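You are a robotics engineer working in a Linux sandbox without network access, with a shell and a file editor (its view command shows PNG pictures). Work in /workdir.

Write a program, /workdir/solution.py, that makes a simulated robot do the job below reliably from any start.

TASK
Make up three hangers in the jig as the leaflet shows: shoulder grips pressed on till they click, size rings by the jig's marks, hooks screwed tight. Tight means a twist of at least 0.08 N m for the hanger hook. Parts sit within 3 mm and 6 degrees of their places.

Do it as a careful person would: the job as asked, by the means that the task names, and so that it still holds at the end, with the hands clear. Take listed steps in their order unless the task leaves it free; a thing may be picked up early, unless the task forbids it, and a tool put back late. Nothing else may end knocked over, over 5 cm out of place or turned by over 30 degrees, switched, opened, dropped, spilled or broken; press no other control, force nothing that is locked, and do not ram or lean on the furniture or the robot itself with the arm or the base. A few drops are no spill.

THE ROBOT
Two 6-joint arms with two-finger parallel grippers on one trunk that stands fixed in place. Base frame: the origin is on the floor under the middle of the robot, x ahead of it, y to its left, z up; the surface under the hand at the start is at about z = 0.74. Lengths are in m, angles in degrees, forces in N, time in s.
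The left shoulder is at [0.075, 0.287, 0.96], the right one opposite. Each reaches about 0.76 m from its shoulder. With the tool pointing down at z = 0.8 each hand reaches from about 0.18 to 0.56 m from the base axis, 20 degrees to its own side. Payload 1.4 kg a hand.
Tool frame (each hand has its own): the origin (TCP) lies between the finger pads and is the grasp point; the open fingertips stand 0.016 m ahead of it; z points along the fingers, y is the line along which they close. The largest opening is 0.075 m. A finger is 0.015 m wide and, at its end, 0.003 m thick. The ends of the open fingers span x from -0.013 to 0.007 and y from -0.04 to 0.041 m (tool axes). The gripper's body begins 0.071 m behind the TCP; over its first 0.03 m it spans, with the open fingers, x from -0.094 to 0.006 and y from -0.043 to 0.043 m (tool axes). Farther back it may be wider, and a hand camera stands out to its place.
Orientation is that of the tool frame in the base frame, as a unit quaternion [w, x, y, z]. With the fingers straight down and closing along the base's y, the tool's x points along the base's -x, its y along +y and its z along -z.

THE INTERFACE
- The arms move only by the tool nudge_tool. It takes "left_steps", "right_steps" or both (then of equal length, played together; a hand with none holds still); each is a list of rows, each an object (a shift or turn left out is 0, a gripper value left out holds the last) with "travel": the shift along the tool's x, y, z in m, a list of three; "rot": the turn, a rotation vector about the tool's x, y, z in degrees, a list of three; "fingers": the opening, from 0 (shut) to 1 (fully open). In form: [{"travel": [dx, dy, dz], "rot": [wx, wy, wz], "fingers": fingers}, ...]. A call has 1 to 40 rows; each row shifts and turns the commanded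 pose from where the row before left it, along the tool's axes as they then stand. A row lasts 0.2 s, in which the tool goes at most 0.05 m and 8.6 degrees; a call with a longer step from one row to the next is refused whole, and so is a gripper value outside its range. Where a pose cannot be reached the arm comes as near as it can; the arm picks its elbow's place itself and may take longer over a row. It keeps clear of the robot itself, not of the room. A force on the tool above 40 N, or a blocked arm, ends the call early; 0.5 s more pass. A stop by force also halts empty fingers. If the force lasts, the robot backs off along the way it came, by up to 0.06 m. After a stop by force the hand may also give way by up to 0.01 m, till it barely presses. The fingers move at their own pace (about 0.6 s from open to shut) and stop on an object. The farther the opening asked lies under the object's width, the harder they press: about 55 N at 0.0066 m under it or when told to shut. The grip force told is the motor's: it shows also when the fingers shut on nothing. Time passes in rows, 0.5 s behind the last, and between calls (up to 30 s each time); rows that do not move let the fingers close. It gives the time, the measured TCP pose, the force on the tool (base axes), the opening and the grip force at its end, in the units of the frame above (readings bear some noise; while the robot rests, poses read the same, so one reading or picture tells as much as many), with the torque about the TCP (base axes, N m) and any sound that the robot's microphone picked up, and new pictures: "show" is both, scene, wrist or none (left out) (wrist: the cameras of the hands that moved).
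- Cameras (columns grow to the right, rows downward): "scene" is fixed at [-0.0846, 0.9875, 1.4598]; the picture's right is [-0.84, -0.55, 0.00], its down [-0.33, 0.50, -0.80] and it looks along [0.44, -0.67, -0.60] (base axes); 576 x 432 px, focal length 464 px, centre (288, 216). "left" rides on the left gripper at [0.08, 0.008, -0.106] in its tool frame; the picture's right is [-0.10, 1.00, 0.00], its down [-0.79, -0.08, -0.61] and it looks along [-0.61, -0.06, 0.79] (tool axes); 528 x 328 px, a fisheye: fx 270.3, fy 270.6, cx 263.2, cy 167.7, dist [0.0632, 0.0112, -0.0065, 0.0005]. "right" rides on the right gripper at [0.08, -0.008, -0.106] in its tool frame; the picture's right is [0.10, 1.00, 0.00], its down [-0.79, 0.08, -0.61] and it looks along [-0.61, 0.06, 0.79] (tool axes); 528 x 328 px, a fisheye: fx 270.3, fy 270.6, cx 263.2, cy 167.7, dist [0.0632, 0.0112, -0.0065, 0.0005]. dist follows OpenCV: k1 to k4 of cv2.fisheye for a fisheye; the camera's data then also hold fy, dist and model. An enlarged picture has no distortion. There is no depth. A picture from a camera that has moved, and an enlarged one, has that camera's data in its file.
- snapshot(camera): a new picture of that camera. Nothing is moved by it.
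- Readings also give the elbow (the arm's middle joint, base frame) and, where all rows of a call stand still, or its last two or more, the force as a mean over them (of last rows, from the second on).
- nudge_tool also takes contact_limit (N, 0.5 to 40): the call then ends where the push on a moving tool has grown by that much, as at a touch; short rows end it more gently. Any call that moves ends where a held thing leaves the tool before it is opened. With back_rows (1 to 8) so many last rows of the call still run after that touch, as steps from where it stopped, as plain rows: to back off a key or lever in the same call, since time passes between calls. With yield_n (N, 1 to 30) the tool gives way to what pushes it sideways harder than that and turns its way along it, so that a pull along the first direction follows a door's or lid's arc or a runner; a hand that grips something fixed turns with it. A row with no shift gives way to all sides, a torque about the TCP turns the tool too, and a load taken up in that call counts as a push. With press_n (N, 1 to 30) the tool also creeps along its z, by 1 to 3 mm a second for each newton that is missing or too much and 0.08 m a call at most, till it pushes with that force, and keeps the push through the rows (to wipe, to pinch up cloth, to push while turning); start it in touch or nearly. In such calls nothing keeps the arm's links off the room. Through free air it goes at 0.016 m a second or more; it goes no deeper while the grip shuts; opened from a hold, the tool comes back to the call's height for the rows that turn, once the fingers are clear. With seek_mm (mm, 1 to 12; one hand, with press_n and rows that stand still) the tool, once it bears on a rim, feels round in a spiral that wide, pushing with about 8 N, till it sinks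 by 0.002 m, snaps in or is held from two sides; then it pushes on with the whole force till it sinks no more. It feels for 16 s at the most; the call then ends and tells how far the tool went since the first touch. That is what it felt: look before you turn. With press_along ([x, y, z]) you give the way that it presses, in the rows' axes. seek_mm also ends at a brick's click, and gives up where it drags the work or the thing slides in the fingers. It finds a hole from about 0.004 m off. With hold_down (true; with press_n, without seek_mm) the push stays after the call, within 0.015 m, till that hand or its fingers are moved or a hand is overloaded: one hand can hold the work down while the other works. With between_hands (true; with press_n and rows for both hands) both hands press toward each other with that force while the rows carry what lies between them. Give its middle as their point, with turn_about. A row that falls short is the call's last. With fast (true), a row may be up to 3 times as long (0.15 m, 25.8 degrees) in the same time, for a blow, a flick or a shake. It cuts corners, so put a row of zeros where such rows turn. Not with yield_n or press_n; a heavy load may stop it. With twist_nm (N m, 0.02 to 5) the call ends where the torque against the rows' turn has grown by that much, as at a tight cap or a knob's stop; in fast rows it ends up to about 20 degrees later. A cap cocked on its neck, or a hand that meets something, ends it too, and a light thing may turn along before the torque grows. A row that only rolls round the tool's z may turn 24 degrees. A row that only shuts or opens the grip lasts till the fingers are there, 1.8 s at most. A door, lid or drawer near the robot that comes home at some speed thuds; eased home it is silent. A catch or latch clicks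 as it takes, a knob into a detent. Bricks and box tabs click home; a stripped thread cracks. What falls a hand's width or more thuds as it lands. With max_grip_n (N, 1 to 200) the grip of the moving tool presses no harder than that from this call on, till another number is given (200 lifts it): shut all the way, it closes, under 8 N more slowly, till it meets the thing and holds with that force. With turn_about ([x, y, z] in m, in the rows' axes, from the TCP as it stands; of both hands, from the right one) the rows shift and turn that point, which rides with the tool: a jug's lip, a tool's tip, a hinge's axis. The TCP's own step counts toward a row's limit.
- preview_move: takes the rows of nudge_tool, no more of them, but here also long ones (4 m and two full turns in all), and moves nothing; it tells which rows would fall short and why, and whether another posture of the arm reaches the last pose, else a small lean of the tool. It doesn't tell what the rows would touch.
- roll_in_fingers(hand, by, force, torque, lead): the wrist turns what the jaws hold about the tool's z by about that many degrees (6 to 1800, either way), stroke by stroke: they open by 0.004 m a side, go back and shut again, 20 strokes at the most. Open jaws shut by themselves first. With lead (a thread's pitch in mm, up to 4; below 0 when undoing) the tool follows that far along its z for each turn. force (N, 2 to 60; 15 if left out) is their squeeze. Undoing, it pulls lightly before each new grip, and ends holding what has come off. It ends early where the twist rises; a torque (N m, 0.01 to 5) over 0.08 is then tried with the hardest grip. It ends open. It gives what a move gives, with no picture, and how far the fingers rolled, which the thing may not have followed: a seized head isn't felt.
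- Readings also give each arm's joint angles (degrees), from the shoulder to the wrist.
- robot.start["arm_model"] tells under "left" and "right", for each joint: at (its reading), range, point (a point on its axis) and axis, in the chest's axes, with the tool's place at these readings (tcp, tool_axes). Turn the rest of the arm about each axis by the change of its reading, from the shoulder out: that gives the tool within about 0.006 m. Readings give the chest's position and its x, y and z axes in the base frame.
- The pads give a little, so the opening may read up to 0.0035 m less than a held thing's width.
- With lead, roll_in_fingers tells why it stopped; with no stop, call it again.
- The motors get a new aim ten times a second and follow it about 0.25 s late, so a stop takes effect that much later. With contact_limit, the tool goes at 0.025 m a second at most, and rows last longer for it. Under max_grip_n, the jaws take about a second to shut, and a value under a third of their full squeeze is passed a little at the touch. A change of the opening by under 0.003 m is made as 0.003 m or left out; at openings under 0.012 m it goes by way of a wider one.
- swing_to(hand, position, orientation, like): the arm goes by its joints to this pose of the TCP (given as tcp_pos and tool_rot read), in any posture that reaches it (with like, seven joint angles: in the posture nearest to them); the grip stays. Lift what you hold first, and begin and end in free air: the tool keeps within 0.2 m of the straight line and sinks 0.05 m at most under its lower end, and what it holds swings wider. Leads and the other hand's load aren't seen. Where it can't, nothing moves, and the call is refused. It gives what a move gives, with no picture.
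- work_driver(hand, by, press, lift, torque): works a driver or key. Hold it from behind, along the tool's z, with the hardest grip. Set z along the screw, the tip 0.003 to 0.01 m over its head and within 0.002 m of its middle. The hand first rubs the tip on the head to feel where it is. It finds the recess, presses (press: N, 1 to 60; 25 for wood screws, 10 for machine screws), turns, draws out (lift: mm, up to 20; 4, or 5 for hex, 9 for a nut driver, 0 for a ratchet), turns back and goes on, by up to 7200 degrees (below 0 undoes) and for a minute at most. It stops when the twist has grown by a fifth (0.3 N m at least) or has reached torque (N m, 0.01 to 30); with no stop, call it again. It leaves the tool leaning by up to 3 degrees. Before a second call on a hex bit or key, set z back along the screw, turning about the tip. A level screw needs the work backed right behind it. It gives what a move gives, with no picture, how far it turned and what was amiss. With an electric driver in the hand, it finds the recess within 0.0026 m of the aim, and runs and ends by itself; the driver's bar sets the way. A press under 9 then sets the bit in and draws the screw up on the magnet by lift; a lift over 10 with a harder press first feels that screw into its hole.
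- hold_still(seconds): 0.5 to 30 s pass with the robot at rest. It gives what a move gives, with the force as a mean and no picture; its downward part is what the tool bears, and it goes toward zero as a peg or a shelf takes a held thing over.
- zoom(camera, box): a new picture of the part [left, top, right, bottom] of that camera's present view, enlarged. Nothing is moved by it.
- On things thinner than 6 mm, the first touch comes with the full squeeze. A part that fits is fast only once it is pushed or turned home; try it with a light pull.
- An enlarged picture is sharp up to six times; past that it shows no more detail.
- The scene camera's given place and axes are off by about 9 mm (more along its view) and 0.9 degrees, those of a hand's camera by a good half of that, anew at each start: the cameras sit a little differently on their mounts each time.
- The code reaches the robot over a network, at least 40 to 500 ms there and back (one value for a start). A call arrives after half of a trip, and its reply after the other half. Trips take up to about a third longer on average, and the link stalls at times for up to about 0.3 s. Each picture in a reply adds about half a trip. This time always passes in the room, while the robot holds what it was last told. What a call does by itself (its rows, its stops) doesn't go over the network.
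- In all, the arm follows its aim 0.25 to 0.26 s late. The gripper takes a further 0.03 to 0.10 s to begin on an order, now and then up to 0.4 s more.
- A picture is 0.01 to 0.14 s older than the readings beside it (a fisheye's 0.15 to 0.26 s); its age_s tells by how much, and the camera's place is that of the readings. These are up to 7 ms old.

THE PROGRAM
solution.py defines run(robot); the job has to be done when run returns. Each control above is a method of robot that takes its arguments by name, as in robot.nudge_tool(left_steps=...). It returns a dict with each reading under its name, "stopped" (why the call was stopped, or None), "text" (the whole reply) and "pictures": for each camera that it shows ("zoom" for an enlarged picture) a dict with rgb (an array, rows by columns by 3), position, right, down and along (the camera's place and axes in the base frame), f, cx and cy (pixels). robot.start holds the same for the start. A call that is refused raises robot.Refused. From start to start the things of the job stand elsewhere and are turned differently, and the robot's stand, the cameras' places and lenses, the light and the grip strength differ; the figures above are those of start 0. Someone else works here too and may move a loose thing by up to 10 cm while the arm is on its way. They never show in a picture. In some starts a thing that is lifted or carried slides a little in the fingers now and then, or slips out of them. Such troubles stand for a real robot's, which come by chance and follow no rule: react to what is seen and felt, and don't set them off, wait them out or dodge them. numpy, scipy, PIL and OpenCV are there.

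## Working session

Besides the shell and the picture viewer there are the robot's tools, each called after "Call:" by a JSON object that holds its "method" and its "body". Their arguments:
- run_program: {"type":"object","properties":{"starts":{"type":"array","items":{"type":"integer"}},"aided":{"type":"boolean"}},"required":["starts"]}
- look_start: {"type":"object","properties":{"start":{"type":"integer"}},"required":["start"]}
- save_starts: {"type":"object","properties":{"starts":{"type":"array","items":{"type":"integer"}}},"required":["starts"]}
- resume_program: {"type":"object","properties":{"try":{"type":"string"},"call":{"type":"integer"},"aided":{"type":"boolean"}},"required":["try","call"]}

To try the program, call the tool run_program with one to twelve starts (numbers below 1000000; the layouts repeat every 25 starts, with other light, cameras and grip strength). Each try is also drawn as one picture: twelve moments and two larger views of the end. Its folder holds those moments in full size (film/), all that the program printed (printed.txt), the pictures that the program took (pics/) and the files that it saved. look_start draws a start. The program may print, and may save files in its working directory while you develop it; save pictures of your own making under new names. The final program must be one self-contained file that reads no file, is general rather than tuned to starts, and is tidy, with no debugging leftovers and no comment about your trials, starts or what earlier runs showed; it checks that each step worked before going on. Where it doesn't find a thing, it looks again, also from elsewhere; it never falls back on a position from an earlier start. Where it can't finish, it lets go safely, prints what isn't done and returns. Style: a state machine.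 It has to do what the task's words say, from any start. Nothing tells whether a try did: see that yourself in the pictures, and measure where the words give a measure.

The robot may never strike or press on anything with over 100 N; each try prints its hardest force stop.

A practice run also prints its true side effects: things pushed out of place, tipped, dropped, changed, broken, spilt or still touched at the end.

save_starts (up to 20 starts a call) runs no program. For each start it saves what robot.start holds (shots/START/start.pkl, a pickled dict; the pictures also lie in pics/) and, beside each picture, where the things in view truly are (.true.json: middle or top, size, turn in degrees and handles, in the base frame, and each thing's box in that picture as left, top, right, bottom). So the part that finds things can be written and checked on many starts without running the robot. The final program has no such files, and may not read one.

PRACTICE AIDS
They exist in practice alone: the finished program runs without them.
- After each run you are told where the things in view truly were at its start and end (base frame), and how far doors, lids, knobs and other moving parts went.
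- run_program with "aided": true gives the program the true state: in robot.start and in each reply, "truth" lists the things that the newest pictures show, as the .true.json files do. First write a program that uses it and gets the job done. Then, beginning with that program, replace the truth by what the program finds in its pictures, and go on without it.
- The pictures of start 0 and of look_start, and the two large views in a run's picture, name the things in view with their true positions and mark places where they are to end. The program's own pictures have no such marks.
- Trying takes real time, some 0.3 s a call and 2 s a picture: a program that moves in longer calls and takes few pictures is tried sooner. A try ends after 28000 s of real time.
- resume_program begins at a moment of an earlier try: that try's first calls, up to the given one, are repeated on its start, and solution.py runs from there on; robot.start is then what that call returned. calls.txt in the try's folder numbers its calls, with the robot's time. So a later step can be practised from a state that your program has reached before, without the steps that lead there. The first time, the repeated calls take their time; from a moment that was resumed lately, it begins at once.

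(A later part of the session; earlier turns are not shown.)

```bash
cd /workdir && cat src/a_geometry.py src/b_vision.py
```

```text
import collections
import functools
import itertools

import cv2
import numpy as np
from scipy.spatial import ConvexHull
from scipy.spatial.transform import Rotation

MM = 0.001
DEG = np.pi / 180
MM_DEG = np.array([MM, MM, MM, DEG, DEG, DEG])


# ---------------------------------------------------------------- poses

def unit(v):
    v = np.asarray(v, float)
    return v / (np.linalg.norm(v, axis=-1, keepdims=True) + 1e-12)


def rx(deg):
    c, s = np.cos(deg * DEG), np.sin(deg * DEG)
    return np.array([[1, 0, 0, 0], [0, c, -s, 0], [0, s, c, 0], [0, 0, 0, 1.0]])


def ry(deg):
    c, s = np.cos(deg * DEG), np.sin(deg * DEG)
    return np.array([[c, 0, s, 0], [0, 1, 0, 0], [-s, 0, c, 0], [0, 0, 0, 1.0]])


def rz(deg):
    c, s = np.cos(deg * DEG), np.sin(deg * DEG)
    return np.array([[c, -s, 0, 0], [s, c, 0, 0], [0, 0, 1, 0], [0, 0, 0, 1.0]])


def shift(x=0.0, y=0.0, z=0.0):
    pose = np.eye(4)
    pose[:3, 3] = x, y, z
    return pose


def inverse(pose):
    out = np.eye(4)
    out[:3, :3] = pose[:3, :3].T
    out[:3, 3] = -pose[:3, :3].T @ pose[:3, 3]
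    return out


def carry(pose, points):
    return np.asarray(points, float) @ pose[:3, :3].T + pose[:3, 3]


def from_step(step):
    """Pose of a step: a shift (m) and a rotation vector (rad)."""
    pose = shift(*step[:3])
    pose[:3, :3] = cv2.Rodrigues(np.array(step[3:], float))[0]
    return pose


def step_between(a, b):
    """The step that leads from pose a to pose b, in the axes of a."""
    pose = inverse(a) @ b
    return np.r_[pose[:3, 3], Rotation.from_matrix(pose[:3, :3]).as_rotvec()]


def step_map(pose):
    """Turns a small step in a pose's axes into the same motion in its parent's axes."""
    turn, place = pose[:3, :3], pose[:3, 3]
    return np.block([[turn, np.cross(place, turn.T).T], [np.zeros((3, 3)), turn]])


def raised(pose, height):
    return shift(z=height) @ pose


def aimed(azimuth, tilt):
    """Tool axes: fingers down, then leaning out toward the azimuth with the camera trailing."""
    return rz(azimuth) @ ry(180 - tilt)


def heading(axis):
    return np.arctan2(axis[1], axis[0]) / DEG


def wrap(deg, period=360):
    return (deg + period / 2) % period - period / 2


def angle_between(a, b):
    return np.arccos(np.clip(unit(a) @ unit(b), -1, 1)) / DEG


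# ---------------------------------------------------------------- arm kinematics

SIDE = {'left': 1, 'right': -1}
JOINT_LOW = np.array([-148, -88, 2, -88, 2, -118.0])
JOINT_HIGH = np.array([173, 118, 175, 88, 178, 118.0])
SHOULDER_OUT, UPPER_ARM, FOREARM, FOREARM_OFF = 0.02, 0.264, 0.245, 0.06
WRIST, HAND, HAND_OFF = 0.07404, 0.16625, 0.044
LINK_MASSES = ((1, 1.3, (0, 0, 0.13)), (2, 1.0, (-0.04, 0, 0.12)), (3, 0.45, (0, 0, 0.05)),
               (4, 0.4, (0, 0, 0.02)), (5, 0.7, (-0.04, 0, -0.09)))


def arm_base(hand):
    return np.array([0.06, 0.3 * SIDE[hand], 0.96])


def link_poses(q, hand):
    """Poses of the six links; the last one is the tool frame."""
    s = SIDE[hand]
    steps = (shift(*arm_base(hand)) @ rz(-s * q[0]),
             shift(SHOULDER_OUT) @ ry(q[1]),
             shift(z=UPPER_ARM) @ ry(q[2]),
             shift(-FOREARM_OFF, 0, FOREARM) @ ry(q[3]),
             shift(z=WRIST) @ rx(-s * (q[4] - 90)),
             shift(z=HAND) @ rz(-s * q[5]) @ shift(HAND_OFF))
    return list(itertools.accumulate(steps, np.matmul))


def forward(q, hand):
    return link_poses(q, hand)[-1]


def joints_for(poses, hand):
    """Joint angles (degrees) that give a tool pose, or each of an array of them; NaN where out of reach."""
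    s = SIDE[hand]
    across, ahead = poses[..., :3, 0], poses[..., :3, 2]
    wrist = poses[..., :3, 3] - HAND_OFF * across - HAND * ahead - arm_base(hand)
    pan = np.arctan2(wrist[..., 1], wrist[..., 0])
    outward = np.stack([np.cos(pan), np.sin(pan), 0 * pan], -1)
    sideways = np.stack([-np.sin(pan), np.cos(pan), 0 * pan], -1)
    pitch = np.arctan2((ahead * outward).sum(-1), ahead[..., 2]) % (2 * np.pi)
    lean = np.arcsin(np.clip(-(ahead * sideways).sum(-1), -1, 1))
    unrolled = unit(np.cross(sideways, ahead))
    roll = np.arctan2((across * np.cross(ahead, unrolled)).sum(-1), (across * unrolled).sum(-1))
    out = np.hypot(wrist[..., 0], wrist[..., 1]) - SHOULDER_OUT - WRIST * np.sin(pitch)
    up = wrist[..., 2] - WRIST * np.cos(pitch)
    fore = np.hypot(FOREARM, FOREARM_OFF)
    c = (out * out + up * up - UPPER_ARM ** 2 - fore ** 2) / (2 * UPPER_ARM * fore)
    bend = np.where(abs(c) <= 1, np.arccos(np.clip(c, -1, 1)), np.nan)
    shoulder = np.arctan2(out, up) - np.arctan2(fore * np.sin(bend), UPPER_ARM + fore * c)
    elbow = bend + np.arctan2(FOREARM_OFF, FOREARM)
    q = np.stack([-s * pan, shoulder, elbow, pitch - shoulder - elbow, np.pi / 2 - s * lean, -s * roll], -1)
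    return q / DEG + 0 * bend[..., None]


def strain(q):
    """How awkward a posture is: 0 is easy, infinite is out of reach or at a joint's end."""
    room = np.minimum(q - JOINT_LOW, JOINT_HIGH - q)
    room[..., 2] = np.minimum(room[..., 2], 2 * (q[..., 2] - 26))
    room[..., 4] = 0.6 * room[..., 4]
    cost = (np.clip(1 - room / 40, 0, 1) ** 2).sum(-1)
    return np.where(room.min(-1) > 5, cost, np.inf)


def jacobian(q, hand, point=None):
    """Velocity (m) of a point that rides with the tool, and turn (rad), per degree of each joint."""
    links, s = link_poses(q, hand), SIDE[hand]
    point = links[5][:3, 3] if point is None else point
    links[5] = links[5] @ shift(-HAND_OFF)
    axes = np.array([sign * link[:3, k] for link, k, sign in zip(links, (2, 1, 1, 1, 0, 2), (-s, 1, 1, 1, -s, -s))])
    arms = point - np.array([link[:3, 3] for link in links])
    return np.vstack([np.cross(axes, arms).T, axes.T]) * DEG




def gravity_torques(q, hand):
    links, torques = link_poses(q, hand), np.zeros(6)
    axes = {1: links[1][:3, 1], 2: links[2][:3, 1], 3: links[3][:3, 1], 4: -SIDE[hand] * links[4][:3, 0]}
    for k, mass, middle in LINK_MASSES:
        centre = carry(links[k], middle)
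        for j in range(1, min(k, 4) + 1):
            lever = centre - links[j][:3, 3]
            torques[j] -= 9.81 * mass * (axes[j][0] * lever[1] - axes[j][1] * lever[0])
    return torques
# ---------------------------------------------------------------- pictures

class View:
    """One picture with its lens; `pose` is where the camera is taken to be."""

    def __init__(self, picture):
        self.rgb = picture['rgb']
        self.smooth = cv2.GaussianBlur(self.rgb.astype(np.float32), (0, 0), 0.8)
        u, _, v = np.linalg.svd(np.array([picture[k] for k in ('right', 'down', 'along')], float).T)
        self.pose = shift(*picture['position'])
        self.pose[:3, :3] = u @ v
        self.focal = np.array([picture['f'], picture.get('fy', picture['f'])])
        self.centre = np.array([picture['cx'], picture['cy']]) - 0.5
        self.dist = np.array(picture['dist']) if picture.get('model') == 'fisheye' else None

    def _stretch(self, theta):
        t2, k = theta * theta, self.dist
        return 1 + t2 * (k[0] + t2 * (k[1] + t2 * (k[2] + t2 * k[3])))

    def pixels(self, points):
        """Pixels of points given in the camera's frame."""
        if self.dist is None:
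            return points[..., :2] / np.maximum(points[..., 2:], 1e-4) * self.focal + self.centre
        radius = np.hypot(points[..., 0], points[..., 1]) + 1e-12
        theta = np.minimum(np.arctan2(radius, points[..., 2]), 1.6)
        return points[..., :2] * (theta * self._stretch(theta) / radius)[..., None] * self.focal + self.centre

    def project(self, points):
        return self.pixels(carry(inverse(self.pose), points))

    def rays(self, pixels):
        flat = (np.asarray(pixels, float) - self.centre) / self.focal
        if self.dist is None:
            local = np.concatenate([flat, np.ones_like(flat[..., :1])], -1)
        else:
            radius = np.linalg.norm(flat, axis=-1, keepdims=True) + 1e-12
            theta = radius
            for _ in range(6):
                theta = radius / self._stretch(theta)
            local = np.concatenate([flat * np.sin(theta) / radius, np.cos(theta)], -1)
        return unit(local) @ self.pose[:3, :3].T

    def on_level(self, pixels, z):
        rays = self.rays(pixels)
        return self.pose[:3, 3] + rays * (z - self.pose[2, 3]) / np.minimum(rays[..., 2:], -1e-3)

    def inside(self, pixels, margin=2):
        size = np.array(self.rgb.shape[1::-1])
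        return ((pixels >= margin) & (pixels <= size - 1 - margin)).all(-1)

    def sample(self, pixels, image=None):
        """Interpolated values at pixels of shape (n, m, 2)."""
        pixels = pixels.astype(np.float32)
        return cv2.remap(self.smooth if image is None else image, pixels[..., 0], pixels[..., 1],
                         cv2.INTER_LINEAR, borderMode=cv2.BORDER_REPLICATE)


# ---------------------------------------------------------------- shapes

class Solid:
    """A convex body, as far as it hides things."""

    def __init__(self, corners):
        self.corners = np.array(corners, float)
        self.planes = np.unique(ConvexHull(self.corners).equations.round(6), axis=0)
        self.middle = (self.corners.min(0) + self.corners.max(0)) / 2
        self.radius = np.linalg.norm(self.corners - self.middle, axis=1).max()

    def hides(self, eye, points, margin):
        """Which points lie behind the body, grown by the margin, as seen from the eye."""
        back = eye - points
        along = np.clip(((self.middle - points) * back).sum(1) / (back * back).sum(1), 0, 1)
        near = np.linalg.norm(points + along[:, None] * back - self.middle, axis=1) < self.radius + abs(margin)
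        out = np.zeros(len(points), bool)
        if near.any():
            height = points[near] @ self.planes[:, :3].T + self.planes[:, 3] - margin
            rate = back[near] @ self.planes[:, :3].T
            rate[rate == 0] = 1e-12
            enter = np.where(rate < 0, -height / rate, 0).max(1)
            leave = np.where(rate > 0, -height / rate, 1).min(1)
            out[near] = np.maximum(enter, 0) < np.minimum(leave, 1)
        return out

    def distance(self, points):
        """A lower bound of each point's distance from the body; negative inside."""
        return (points @ self.planes[:, :3].T + self.planes[:, 3]).max(-1)


def extrude(outline, axis, low, high):
    """Corners (m) of an outline (mm) drawn out along an axis."""
    outline = np.array(outline, float)
    return np.vstack([np.insert(outline, axis, end, 1) for end in (low, high)]) * MM


def rectangle(a0, a1, b0, b1):
    return [(a0, b0), (a1, b0), (a1, b1), (a0, b1)]


def block(x0, x1, y0, y1, z0, z1):
    return extrude(rectangle(x0, x1, y0, y1), 2, z0, z1)


def prism_edges(corners):
    n = len(corners) // 2
    pairs = [(i + k, (i + 1) % n + k) for k in (0, n) for i in range(n)] + [(i, i + n) for i in range(n)]
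    return [(corners[a], corners[b], 0.0) for a, b in pairs]


def disc(radius, sides=24):
    turns = np.arange(sides) * 2 * np.pi / sides
    return radius * np.c_[np.cos(turns), np.sin(turns)]


def path_edges(points, radius=0.0):
    """Edges along a path (mm). With a radius they are round rods, which show their two flanks."""
    points = np.array(points, float) * MM
    return [(a, b, radius * MM) for a, b in zip(points[:-1], points[1:])]


def rim(radius, z):
    points = np.insert(disc(radius, 36), 2, z, 1)
    return path_edges(np.vstack([points, points[:1]]))


class Shape:
    """A thing's solids and the edges that it shows in a picture."""

    def __init__(self, solids, edges=(), spacing=2 * MM):
        self.solids = [Solid(corners) for corners in solids]
        self.corners = np.vstack([solid.corners for solid in self.solids])
        rows = [np.zeros((0, 7))]
        for a, b, radius in edges:
            count = max(1, int(round(np.linalg.norm(b - a) / spacing)))
            points = a + (b - a) * ((np.arange(count) + 0.5) / count)[:, None]
            rows += [np.c_[points, np.tile([*unit(b - a), flank], (count, 1))] for flank in {radius, -radius}]
        rows = np.vstack(rows)
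        self.points, self.tangents, self.flanks = rows[:, :3], rows[:, 3:6], rows[:, 6:]
        both = np.vstack([self.corners, self.points])
        self.low, self.high = both.min(0), both.max(0)
        self.middle, self.radius = (self.low + self.high) / 2, np.linalg.norm(self.high - self.low) / 2

    def distance(self, points, most):
        """A lower bound of the least distance of these points from the solids, capped at `most`."""
        near = points[((points > self.low - most) & (points < self.high + most)).all(1)]
        return min([most] + [solid.distance(near).min() for solid in self.solids if len(near)])

    def hides(self, eye, points, margin):
        out = np.zeros(len(points), bool)
        for solid in self.solids:
            out |= solid.hides(eye, points, margin)
        return out

    def edge_points(self, eye):
        return self.points + self.flanks * unit(np.cross(self.tangents, eye - self.points))

    def outline(self, eye):
        """Edge points and their directions that an eye (in the thing's frame) sees."""
        points = self.edge_points(eye)
        seen = ~self.hides(eye, points, -0.15 * MM)
        return points[seen], self.tangents[seen]


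def separation(shape, pose, other, other_pose, most):
    """How far apart two placed shapes are, capped at `most`."""
    between = inverse(other_pose) @ pose
    if np.linalg.norm(carry(between, shape.middle) - other.middle) > shape.radius + other.radius + most:
        return most
    return min(other.distance(carry(between, shape.points), most),
               shape.distance(carry(inverse(between), other.points), most))


def unhidden(view, points, screens, margin=0.7 * MM):
    """Which points are in the picture and not behind a screen, that is a (shape, pose)."""
    seen = view.inside(view.project(points), 4)
    for shape, pose in screens:
        back = inverse(pose)
        seen[seen] = ~shape.hides(carry(back, view.pose[:3, 3]), carry(back, points[seen]), margin)
    return seen


# ---------------------------------------------------------------- fitting shapes to pictures

class Trace:
    """The edges of a picture that lie near a shape's outline."""

    def __init__(self, view, shape, pose, screens, reach, most=700):
        self.view, self.to_camera = view, inverse(view.pose)
        points, tangents = shape.outline(carry(inverse(pose), view.pose[:3, 3]))
        seen = np.flatnonzero(unhidden(view, carry(pose, points), screens))
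        if len(seen) > most:
            seen = seen[np.linspace(0, len(seen) - 1, most).astype(int)]
        points, tangents = points[seen], tangents[seen]
        pixels = view.project(carry(pose, points))
        along = view.project(carry(pose, points + tangents * 1e-5)) - pixels
        length = np.linalg.norm(along, axis=1)
        keep = length > 0.25 * np.median(length) if len(length) else np.zeros(0, bool)
        self.points, self.pixels, along = points[keep], pixels[keep], unit(along[keep])
        self.normals = np.c_[-along[:, 1], along[:, 0]]
        self.offsets = self.strength = np.zeros((len(self.points), 1))
        if len(self.points):
            self._find_edges(along, reach)

    def _find_edges(self, along, reach):
        steps = np.arange(-reach - 1.5, reach + 1.6, 0.5)
        line = self.pixels[:, None] + steps[:, None] * self.normals[:, None]
        strands = [self.view.sample(line + k * along[:, None]) for k in (-1.5, 0, 1.5)]
        profile = sum(strands) / 3
        across = np.linalg.norm(profile[:, 2:] - profile[:, :-2], axis=2)
        lengthwise = np.linalg.norm(strands[2] - strands[0], axis=2)[:, 2:-2] / 3
        before, here, after = across[:, :-2], across[:, 1:-1], across[:, 2:]
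        peak = (here >= before) & (here > after) & (lengthwise < 0.6 * here)
        contrast = here / (0.5 * profile[:, 2:-2].mean(2) + 40)
        strength = np.where(peak, np.clip((contrast - 0.02) / 0.07, 0, 1), 0)
        offsets = steps[2:-2] + 0.25 * (after - before) / np.maximum(2 * here - before - after, 1e-3)
        best = np.argsort(-strength + 1e-3 * abs(steps[2:-2]), axis=1)[:, :6]
        self.offsets, self.strength = np.take_along_axis(offsets, best, 1), np.take_along_axis(strength, best, 1)

    def pull(self, pose, width):
        """Per point: how far the edge lies off (px), a weight, and the change per step of the pose."""
        placed = self.to_camera @ pose
        local = carry(placed, self.points)
        pixels = self.view.pixels(local)
        gaps = self.offsets - ((pixels - self.pixels) * self.normals).sum(1)[:, None]
        likely = self.strength * np.exp(-0.5 * (gaps / width) ** 2)
        total = likely.sum(1) + 1e-9
        slope = np.stack([((self.view.pixels(local + 1e-6 * axis) - pixels) * self.normals).sum(1) * 1e6
                          for axis in placed[:3, :3].T], 1)
        return (likely * gaps).sum(1) / total, total / (total + 0.25), np.c_[slope, np.cross(self.points, slope)]


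class Fit:
    """A shape's pose fitted to pictures, from a guess whose doubt is given per axis of the shape (m, rad)."""

    def __init__(self, shape, views, guess, doubt, screens=(), reaches=(8, 4, 2), start=None, most=700):
        doubt = np.asarray(doubt, float)
        prior = np.diag(doubt ** -2.0) if doubt.ndim == 1 else np.linalg.inv(doubt)
        self.pose = guess if start is None else start
        self.information, self.support, self.count = np.zeros((6, 6)), 0.0, 0
        for reach in reaches:
            traces = [Trace(view, shape, self.pose, screens, reach, most) for view in views]
            self.count = sum(len(trace.points) for trace in traces)
            if self.count < 8:
                self.support = 0.0
                break
            for width in np.geomspace(reach / 2, max(reach / 5, 0.6), 4):
                gaps, weights, slopes = map(np.concatenate, zip(*(t.pull(self.pose, width) for t in traces)))
                weights = weights / (max(width / 2, 0.4) ** 2 * max(1.0, weights.sum() / 50))
                self.information = slopes.T @ (slopes * weights[:, None])
                pull = slopes.T @ (weights * gaps) - prior @ step_between(guess, self.pose)
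                self.pose = self.pose @ from_step(np.linalg.solve(self.information + prior, pull))
            self.support = np.concatenate([t.pull(self.pose, 0.8)[1] for t in traces]).mean() / 0.8
        self.covariance = np.linalg.inv(self.information + prior)


def best_shifts(view, shape, pose, screens, reach, count=3):
    """Shifts (px) of a shape's outline within the reach that lay it best on the picture's edges."""
    trace = Trace(view, shape, pose, screens, 1, 400)
    if len(trace.points) < 8:
        return []
    light = 0.5 * view.smooth.mean(2) + 40
    gx, gy = (cv2.Sobel(view.smooth, cv2.CV_32F, a, b, scale=1 / 8) for a, b in ((1, 0), (0, 1)))
    bins = np.round(np.arctan2(trace.normals[:, 1], trace.normals[:, 0]) * 8 / np.pi).astype(int) % 8
    score = np.zeros((2 * reach + 1, 2 * reach + 1), np.float32)
    for k in np.unique(bins):
        c, s = np.float32(np.cos(k * np.pi / 8)), np.float32(np.sin(k * np.pi / 8))
        edge = np.linalg.norm(c * gx + s * gy, axis=2) - 1.5 * np.linalg.norm(c * gy - s * gx, axis=2)
        edge = cv2.dilate(np.clip((edge / light - 0.02) / 0.08, 0, 1), np.ones((3, 3)))
        edge = np.pad(cv2.GaussianBlur(edge, (0, 0), 1.2), reach, constant_values=edge.mean())
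        for u, v in np.round(trace.pixels[bins == k]).astype(int):
            score += edge[v:v + 2 * reach + 1, u:u + 2 * reach + 1]
    rows, cols = np.nonzero(score == cv2.dilate(score, np.ones((9, 9))))
    order = np.argsort(-score[rows, cols])[:count]
    return [(trace.pixels.mean(0), np.array([cols[i], rows[i]]) - reach) for i in order]


def search_fit(shape, view, guess, doubt, screens, reach, count=3):
    """Like Fit, for a guess that may be up to `reach` pixels off."""
    fits = [Fit(shape, [view], guess, doubt, screens)]
    eye = shift(*view.pose[:3, 3])
    for middle, offset in best_shifts(view, shape, guess, screens, reach, count):
        turn = np.cross(view.rays(middle), view.rays(middle + offset))
        start = eye @ from_step(np.r_[0, 0, 0, turn]) @ inverse(eye) @ guess
        fits.append(Fit(shape, [view], guess, doubt, screens, (10, 6, 4, 2), start))
    return max(fits, key=lambda fit: fit.support)
```

```bash
cd /workdir && cat src/c_parts.py src/d_calibration.py src/e_arm.py
```

```text
# ---------------------------------------------------------------- the things of the job (outlines in mm)

TABLE = 0.74
SLOTS = (-70 * MM, 0.0, 70 * MM)
REST_HEIGHT = 28.2 * MM
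BAR_HEIGHT, STUD_HEIGHT, NOTCH_HEIGHT, NOTCH_MIDDLE = 72.6 * MM, 98.4 * MM, 19 * MM, 155.3 * MM
GRIP_HEIGHT, GRIP_LEG = 15.2 * MM, 10 * MM
RING_HEIGHT = 14 * MM
HOLDER_HEIGHT = 11.6 * MM
PEGS = (-70 * MM, 0.0, 70 * MM)


def make_jig():
    """Origin: middle of the plate's underside; x runs across the slots, y along them."""
    prisms = []
    for s in (-1, 1):
        prisms.append(block(-94.8, 94.8, s * 142.2, s * 195, 10, 28.3))
        stop = [(180.5, 28.3), (195, 28.3), (195, 38.1), (184.7, 38.1), (180.5, 33.1)]
        prisms.append(extrude([(s * y, z) for y, z in stop], 0, -94.8, 94.8))
        for a, b in ((-99.9, -76.5), (-63.5, -6.5), (6.5, 63.5), (76.5, 99.9)):
            post = [(a, 10), (b, 10), (b, 66.5), (b - 3.8, 74.5), (a + 3.8, 74.5), (a, 66.5)]
            prisms.append(extrude(post, 1, s * 75 - 6.85, s * 75 + 6.85))
    plate = block(-104.5, 104.5, -197.8, 197.8, 1, 10)
    edges = [edge for corners in prisms for edge in prism_edges(corners)] + prism_edges(plate)[4:8]
    return Shape(prisms + [plate], edges)


def make_bar():
    """Origin: on the stud's axis, level with the feet; y runs along the bar, z along the stud."""
    half = [(0, 43.4), (22.1, 43.4), (130, 0), (180, 0), (180, 23.6), (175.3, 23.6), (173.5, 19), (137, 19),
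            (135.9, 23.7), (132.1, 23.7), (23.5, 72.5), (0, 72.5)]
    solids = [block(-6, 6, -23.5, 23.5, 43.4, 72.5), extrude(disc(2.1, 8), 2, 72.5, 98.4)]
    edges = path_edges([(0, 0, 73.5), (0, 0, 97)], 2.3)
    for s in (-1, 1):
        for corners in ((1, 2, 9, 10), (2, 7, 8, 9), (2, 3, 6, 7), (3, 4, 5, 6)):
            solids.append(extrude([(s * half[k][0], half[k][1]) for k in corners], 0, -6, 6))
        for x in (-5.7, 5.7):
            edges += path_edges([(x, s * y, z) for y, z in half])
        edges += path_edges([(-5, s * 180, 23.4), (5, s * 180, 23.4)])
    return Shape(solids, edges)


def make_grip():
    """Origin: between the feet; y runs along the channel."""
    legs = [extrude([(s * 10.3, 0), (s * 10.3, 10), (s * 6.3, 10), (s * 6.3, 2), (s * 8, 0)], 1, -16, 16)
            for s in (-1, 1)]
    back = block(-10.1, 10.1, -15.8, 15.8, 10, 14.8)
    return Shape(legs + [back], [edge for corners in legs + [back] for edge in prism_edges(corners)], MM)


def make_ring():
    edges = rim(9.75, 0.8) + rim(9.75, 13) + rim(2.83, 13.8) + path_edges([(0, 0, 0.8), (0, 0, 13)], 9.75)
    return Shape([extrude(disc(9.75), 2, 0.8, 13)], edges, MM)


def make_hook():
    """Origin: middle of the ferrule's mouth; the loop lies in the x-z plane and is open toward +x."""
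    turns = np.linspace(225, -20, 15) * DEG
    wire = np.vstack([[(0, 0, 18), (0, 0, 30), (-4, 0, 36)],
                      np.c_[22 * np.cos(turns), 0 * turns, 59.7 + 22 * np.sin(turns)]])
    edges = rim(6.4, 0) + rim(6.4, 14) + path_edges([(0, 0, 0), (0, 0, 14)], 6.4) + path_edges(wire, 1.8)
    return Shape([extrude(disc(6.4), 2, 0, 14)], edges, 1.5 * MM)


def make_holder():
    """Origin: middle of the underside; the pegs stand along x."""
    plate = block(-95, 95, -21.7, 21.7, 0, 11.6)
    return Shape([plate], prism_edges(plate))


JIG, BAR, GRIP, RING, HOOK, HOLDER = make_jig(), make_bar(), make_grip(), make_ring(), make_hook(), make_holder()


# ---------------------------------------------------------------- the hand (tool frame)

def camera_mount(hand):
    s = SIDE[hand]
    along = unit([-0.609, -0.0597 * s, 0.791])
    down = unit(np.cross(along, [-0.0975 * s, 0.9952, 0]))
    pose = shift(0.08, 0.008 * s, -0.106)
    pose[:3, :3] = np.c_[np.cross(down, along), down, along]
    return pose


def finger_points(points, side, gap):
    return (np.array(points, float) + [0, gap / MM / 2, 0]) * [1, side, 1]


def finger_outline(gap):
    """The edges of both fingers that their own camera sees against the room."""
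    inner = [(6.7, 0, 15.4), (-2.4, 0, 15.2), (-11.8, -0.1, 7.5), (-19.1, -0.1, -2.2), (-39.3, 0.5, -30.6)]
    outer = [(6.7, 2.6, 15.4), (7.3, 7.05, -12.1), (7.6, 13.4, -28.2), (8.1, 22.9, -52.6)]
    core = [(6.5, 0.2, 15), (-2.2, 0.2, 15), (-17.5, 0.2, -2), (6.7, 0.2, -2), (6.5, 2.3, 15), (7, 6.7, -12)]
    edges = [edge for side in (-1, 1) for path in (inner, outer, [(6.7, 0.7, 16.1), (6.7, 2, 16.1)])
             for edge in path_edges(finger_points(path, side, gap))]
    return Shape([finger_points(core, side, gap) * MM for side in (-1, 1)], edges, MM)


@functools.lru_cache(maxsize=None)
def hand_shape(gap_mm, with_camera=True):
    """Fingers, body and camera, for what they hide and what they may hit."""
    tip = [(6.7, 0, 16), (-2.4, 0, 16), (6.7, 2.6, 16), (-2.4, 2.6, 16), (-11.8, 0, 7.5), (-11.8, 3.5, 7.5),
           (7.3, 0, -12), (7.3, 7, -12), (-26.5, 0, -12), (-26.5, 5, -12)]
    root = tip[6:] + [(8.3, 2, -71), (8.1, 24, -52), (8.3, 27, -71), (-39.3, 0.5, -30.6), (-88, 2, -53),
                      (-88, 2, -71), (-88, 24, -71), (-88, 20, -53)]
    solids = [finger_points(points, side, gap_mm * MM) * MM for side in (-1, 1) for points in (tip, root)]
    rail = max(46, gap_mm / 2 + 25)
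    solids += [block(-94, 9, -rail, rail, -96, -64), extrude(disc(33, 8) - [44, 0], 2, -200, -96)]
    solids += [block(0, 102, -24, 24, -134, -90)] * with_camera
    return Shape(solids, [(corners[a], corners[b], 0.0) for corners in solids
                          for a, b in {tuple(sorted(pair)) for face in ConvexHull(corners).simplices
                                       for pair in itertools.combinations(face, 2)}], 6 * MM)


# ---------------------------------------------------------------- where an arm truly is

class Calibration:
    """A Kalman filter for the gap between an arm's joint readings and its true pose.

    The rows of the state are, per joint: offset, backlash, sag per N m, play under gravity;
    then as steps in mm and degrees: the base's error, the tool's error, and a local error
    that fades as the arm moves on.
    """
    MEAN = np.array([[0, 0, 0, 2.5, 0, 0], [-0.1, -0.07, 0, 0, -0.07, -0.07], [0, 0, 0, 0.6, 0, 0],
                     [0, 0, 0, 0.35, 0, 0], [0] * 6, [0] * 6, [0] * 6], float)
    DOUBT = np.array([[1.5, 1.5, 1.5, 2, 3, 3], [0.05] * 6, [0, 0.08, 0.08, 0.4, 0.3, 0], [0, 0, 0, 0.25, 0.08, 0],
                      [25, 25, 8, 0.8, 0.8, 2], [1, 1, 1, 0.4, 0.4, 0.4], [0.7, 0.7, 0.7, 0.1, 0.1, 0.1]])
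    PICTURE_NOISE = np.array([0.15, 0.15, 0.15, 0.03, 0.03, 0.03]) * MM_DEG
    FADE = 40.0

    def __init__(self, hand):
        self.hand, self.state = hand, self.MEAN.copy()
        self.covariance = np.diag(self.DOUBT.ravel() ** 2)

    def _terms(self, q, trend):
        torques = gravity_torques(q, self.hand)
        return np.array([np.ones(6), trend, torques, np.tanh(torques / 0.05)])

    def base_error(self):
        base = shift(*arm_base(self.hand))
        return base @ from_step(self.state[4] * MM_DEG) @ inverse(base)

    def _tool_error(self):
        return from_step((self.state[5] + self.state[6]) * MM_DEG)

    def _joint_error(self, q, trend):
        return (self.state[:4] * self._terms(q, trend)).sum(0)

    def links(self, q, trend=np.zeros(6)):
        base = self.base_error()
        links = [base @ link for link in link_poses(q + self._joint_error(q, trend), self.hand)]
        return links[:-1] + [links[-1] @ self._tool_error()]

    def tool(self, q, trend=np.zeros(6)):
        return self.links(q, trend)[-1]

    def rough_joints(self, poses):
        """Readings for an array of tool poses, to within a degree."""
        return joints_for(inverse(self.base_error()) @ poses @ inverse(self._tool_error()), self.hand) - self.state[0]

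    def joints(self, pose, trend=np.zeros(6)):
        """The readings at which the tool has this pose; NaN where it is out of reach."""
        q = self.rough_joints(pose)
        return q + self.state[0] - self._joint_error(q, trend)

    def sensitivity(self, q, trend):
        """The tool's step per unit of each entry of the state."""
        true = q + self._joint_error(q, trend)
        tool = forward(true, self.hand)
        per_joint = np.kron(np.eye(2), tool[:3, :3].T) @ jacobian(true, self.hand)
        per_base = step_map(inverse(tool) @ shift(*arm_base(self.hand))) * MM_DEG
        return np.hstack([per_joint * term for term in self._terms(q, trend)] + [per_base] + [np.diag(MM_DEG)] * 2)

    def fade(self, travel):
        keep = np.r_[np.ones(36), np.full(6, np.exp(-travel / self.FADE))]
        self.state = self.state * keep.reshape(7, 6)
        self.covariance = self.covariance * np.outer(keep, keep) + np.diag((1 - keep ** 2) * self.DOUBT.ravel() ** 2)

    def _seen_from(self, q, trend, pose):
        to_thing = step_map(inverse(pose) @ self.tool(q, trend))
        slope = -to_thing @ self.sensitivity(q, trend)
        return slope, slope @ self.covariance @ slope.T + to_thing @ np.diag(self.PICTURE_NOISE ** 2) @ to_thing.T

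    def doubt(self, q, trend, pose):
        """Covariance of where a thing at this pose will seem to be, in the thing's axes."""
        return self._seen_from(q, trend, pose)[1]

    def learn(self, q, trend, pose, fit):
        """Takes in a fit, made with `doubt`, of a thing that truly has this pose."""
        slope, doubt = self._seen_from(q, trend, pose)
        gain = self.covariance @ slope.T @ np.linalg.inv(doubt)
        self.state = self.state + (gain @ step_between(pose, fit.pose)).reshape(7, 6)
        self.covariance = self.covariance - gain @ (doubt - fit.covariance) @ gain.T


# ---------------------------------------------------------------- driving an arm

FRICTION_LAG = np.array([0.18, 1.25, 0.77, 0.6, 0.63, 0.6])
NUDGE_SCATTER = np.array([0.06, 0.08, 0.1, 0.06, 0.05, 0.05])
STIFFNESS = np.array([80, 80, 80, 10, 10, 10]) * DEG
FULL_GAP = 0.075


class Trouble(Exception):
    """A step did not go as planned."""


def best_nudge(slope, miss):
    """The joint changes that best undo a miss, given that each joint that moves lands a little off."""
    choices = []
    for used in itertools.product((0.0, 1.0), repeat=6):
        part = slope * used
        change = np.linalg.solve(part.T @ part + 0.05 * np.eye(6), part.T @ miss)
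        choices.append((((miss - part @ change) ** 2).sum() + ((part * NUDGE_SCATTER) ** 2).sum(), change))
    return min(choices[1:], key=lambda choice: choice[0])[1]


class Arm:
    """One arm: its readings, its calibration, and moves planned in joint space."""

    def __init__(self, robot, hand):
        self.robot, self.hand = robot, hand
        self.model, self.camera = Calibration(hand), camera_mount(hand)
        self.q, self.trend = np.delete(robot.start[hand + '_joint angles'], 2), np.zeros(6)
        self.aim, self.breakaway = None, np.array([FRICTION_LAG, FRICTION_LAG])
        self.load = self.hold = None
        self.read(robot.start)

    def read(self, reply):
        """Takes in a reply; the joint and pose readings together are finer than either."""
        q = np.delete(reply[self.hand + '_joint angles'], 2)
        miss = reply[self.hand + '_tcp_pos'] - forward(q, self.hand)[:3, 3]
        slope = jacobian(q, self.hand)[:3]
        q = q + slope.T @ np.linalg.solve(slope @ slope.T + np.eye(3) * (2.5 * MM) ** 2, miss)
        change = q - self.q
        self.trend = np.clip(self.trend + change / 0.15, -1, 1)
        self.model.fade(abs(change).max())
        self.q, self.reply = q, reply
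        self.gap, self.force = reply[self.hand + '_finger_gap'], np.array(reply[self.hand + '_force'])
        return reply

    @property
    def tool(self):
        return self.model.tool(self.q, self.trend)

    def joints(self, pose):
        return self.model.joints(pose, self.trend)

    def rest(self, seconds=0.5):
        return self.read(self.robot.hold_still(seconds=seconds))

    def sync(self):
        """Makes the commanded pose known again by naming it outright."""
        pose = forward(self.q, self.hand)
        x, y, z, w = Rotation.from_matrix(pose[:3, :3]).as_quat()
        self.read(self.robot.swing_to(hand=self.hand, position=pose[:3, 3].tolist(), orientation=[w, x, y, z],
                                      like=np.insert(self.q, 2, 0).tolist()))
        self.aim = joints_for(pose, self.hand)

    def _call(self, rows, **options):
        reply = self.read(self.robot.nudge_tool(**{self.hand + '_steps': rows}, **options))
        if reply['stopped']:
            self.aim = self.q.copy()
        return reply

    def drive(self, aims, pace=1.0, dwell=0, **options):
        """Commands these joint angles in turn. Pace 1 is full speed; `dwell` adds rows at rest."""
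        rows, pose = [], forward(self.aim, self.hand)
        for aim in aims:
            whole = step_between(pose, forward(aim, self.hand))
            size = max(np.linalg.norm(whole[:3]) / 0.04, np.linalg.norm(whole[3:]) / (7 * DEG),
                       abs(aim - self.aim).max() / 6)
            for q in np.linspace(self.aim, aim, int(size / pace) + 2)[1:]:
                last, pose = pose, forward(q, self.hand)
                step = step_between(last, pose)
                rows.append({'travel': step[:3].tolist(), 'rot': (step[3:] / DEG).tolist()})
            self.aim = np.array(aim, float)
        rows += [{}] * dwell
        for first in range(0, len(rows), 40):
            reply = self._call(rows[first:first + 40], **options)
            if reply['stopped']:
                break
        return reply

    def move(self, path, pace=1.0, **options):
        """Takes the joints along a path, each aimed ahead by what friction will hold it back."""
        aims, last = [], self.q
        for q in path:
            aims.append(q + FRICTION_LAG * np.clip((q - last) / 0.15, -1, 1))
            last = q
        return self.drive(aims, pace, **options)

    def relax(self):
        """Commands the present posture, so that no joint creeps on."""
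        return self.drive([self.q])

    def settle(self, goal, tolerance, point=np.zeros(3), tries=14):
        """Nudges single joints till the tool has the goal pose. The tolerance (mm, degrees) is in the
        room's axes and holds for a point that rides with the tool. Tells whether it got there."""
        for attempt in range(tries + 1):
            tool = self.tool
            here = carry(tool, point)
            miss = np.r_[carry(goal, point) - here, tool[:3, :3] @ step_between(tool, goal)[3:]] / MM_DEG / tolerance
            if abs(miss).max() <= 1 or attempt == tries:
                return abs(miss).max() <= 1
            slope = jacobian(self.q, self.hand, carry(forward(self.q, self.hand), point))
            self.nudge(best_nudge(slope / (MM_DEG * tolerance)[:, None], miss))

    def nudge(self, change):
        """Pushes joints just past their friction and lets go again; learns how hard to push."""
        start, way, joints = self.q, np.sign(change), np.arange(6)
        side = (way > 0).astype(int)
        self.drive([start + change + way * self.breakaway[side, joints]] * 3 + [start + change])
        short = np.clip(way * (start + change - self.q), -0.4, 0.4)
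        stuck = abs(self.q - start) < 0.4 * abs(change)
        self.breakaway[side, joints] += 0.3 * short + 0.06 * stuck
        self.breakaway = np.clip(self.breakaway, 0, FRICTION_LAG + 1.0)

    def fingers(self, gap, force=200):
        return self._call([{'fingers': float(np.clip(gap / FULL_GAP, 0, 1))}], max_grip_n=force)

    def look(self, point=None, radius=0.0):
        """A picture from the hand's camera: whole, or enlarged about a ball in the room."""
        pose = self.tool @ self.camera
        if point is None:
            view = View(self.robot.snapshot(camera=self.hand)['pictures'][self.hand])
        else:
            lens = View(self.robot.start['pictures'][self.hand])
            local = carry(inverse(pose), point)
            half = np.clip(lens.focal[0] * np.arctan2(radius, np.linalg.norm(local)), 40, 163)
            middle = np.clip(lens.pixels(local), half, np.array(lens.rgb.shape[1::-1]) - half)
            box = np.r_[middle - half, middle + half].round().astype(int).tolist()
            view = View(self.robot.zoom(camera=self.hand, box=box)['pictures']['zoom'])
        view.pose = pose
        return view

    def find_camera(self, view):
        """Finds the camera's true place on the hand from where it sees the fingers."""
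        view.pose, outline = camera_mount(self.hand), finger_outline(self.gap)
        fits = []
        for depth in (-10 * MM, 0, 10 * MM):
            guess = shift(*view.pose[:3, 2] * depth)
            for middle, offset in best_shifts(view, outline, guess, (), 45, 2):
                start = shift(*(view.rays(middle + offset) - view.rays(middle)) * (0.13 + depth)) @ guess
                fits.append(Fit(outline, [view], np.eye(4), [8 * MM] * 3 + [0.5 * DEG] * 3, (), (6, 4, 2), start))
        best = max(fits, key=lambda fit: fit.support)
        if best.support > 0.7:
            self.camera = inverse(best.pose) @ view.pose
        return best.support > 0.7

    def screen(self):
        """The hand as something that hides part of its own picture."""
        return hand_shape(round(self.gap / MM), False), self.tool
```

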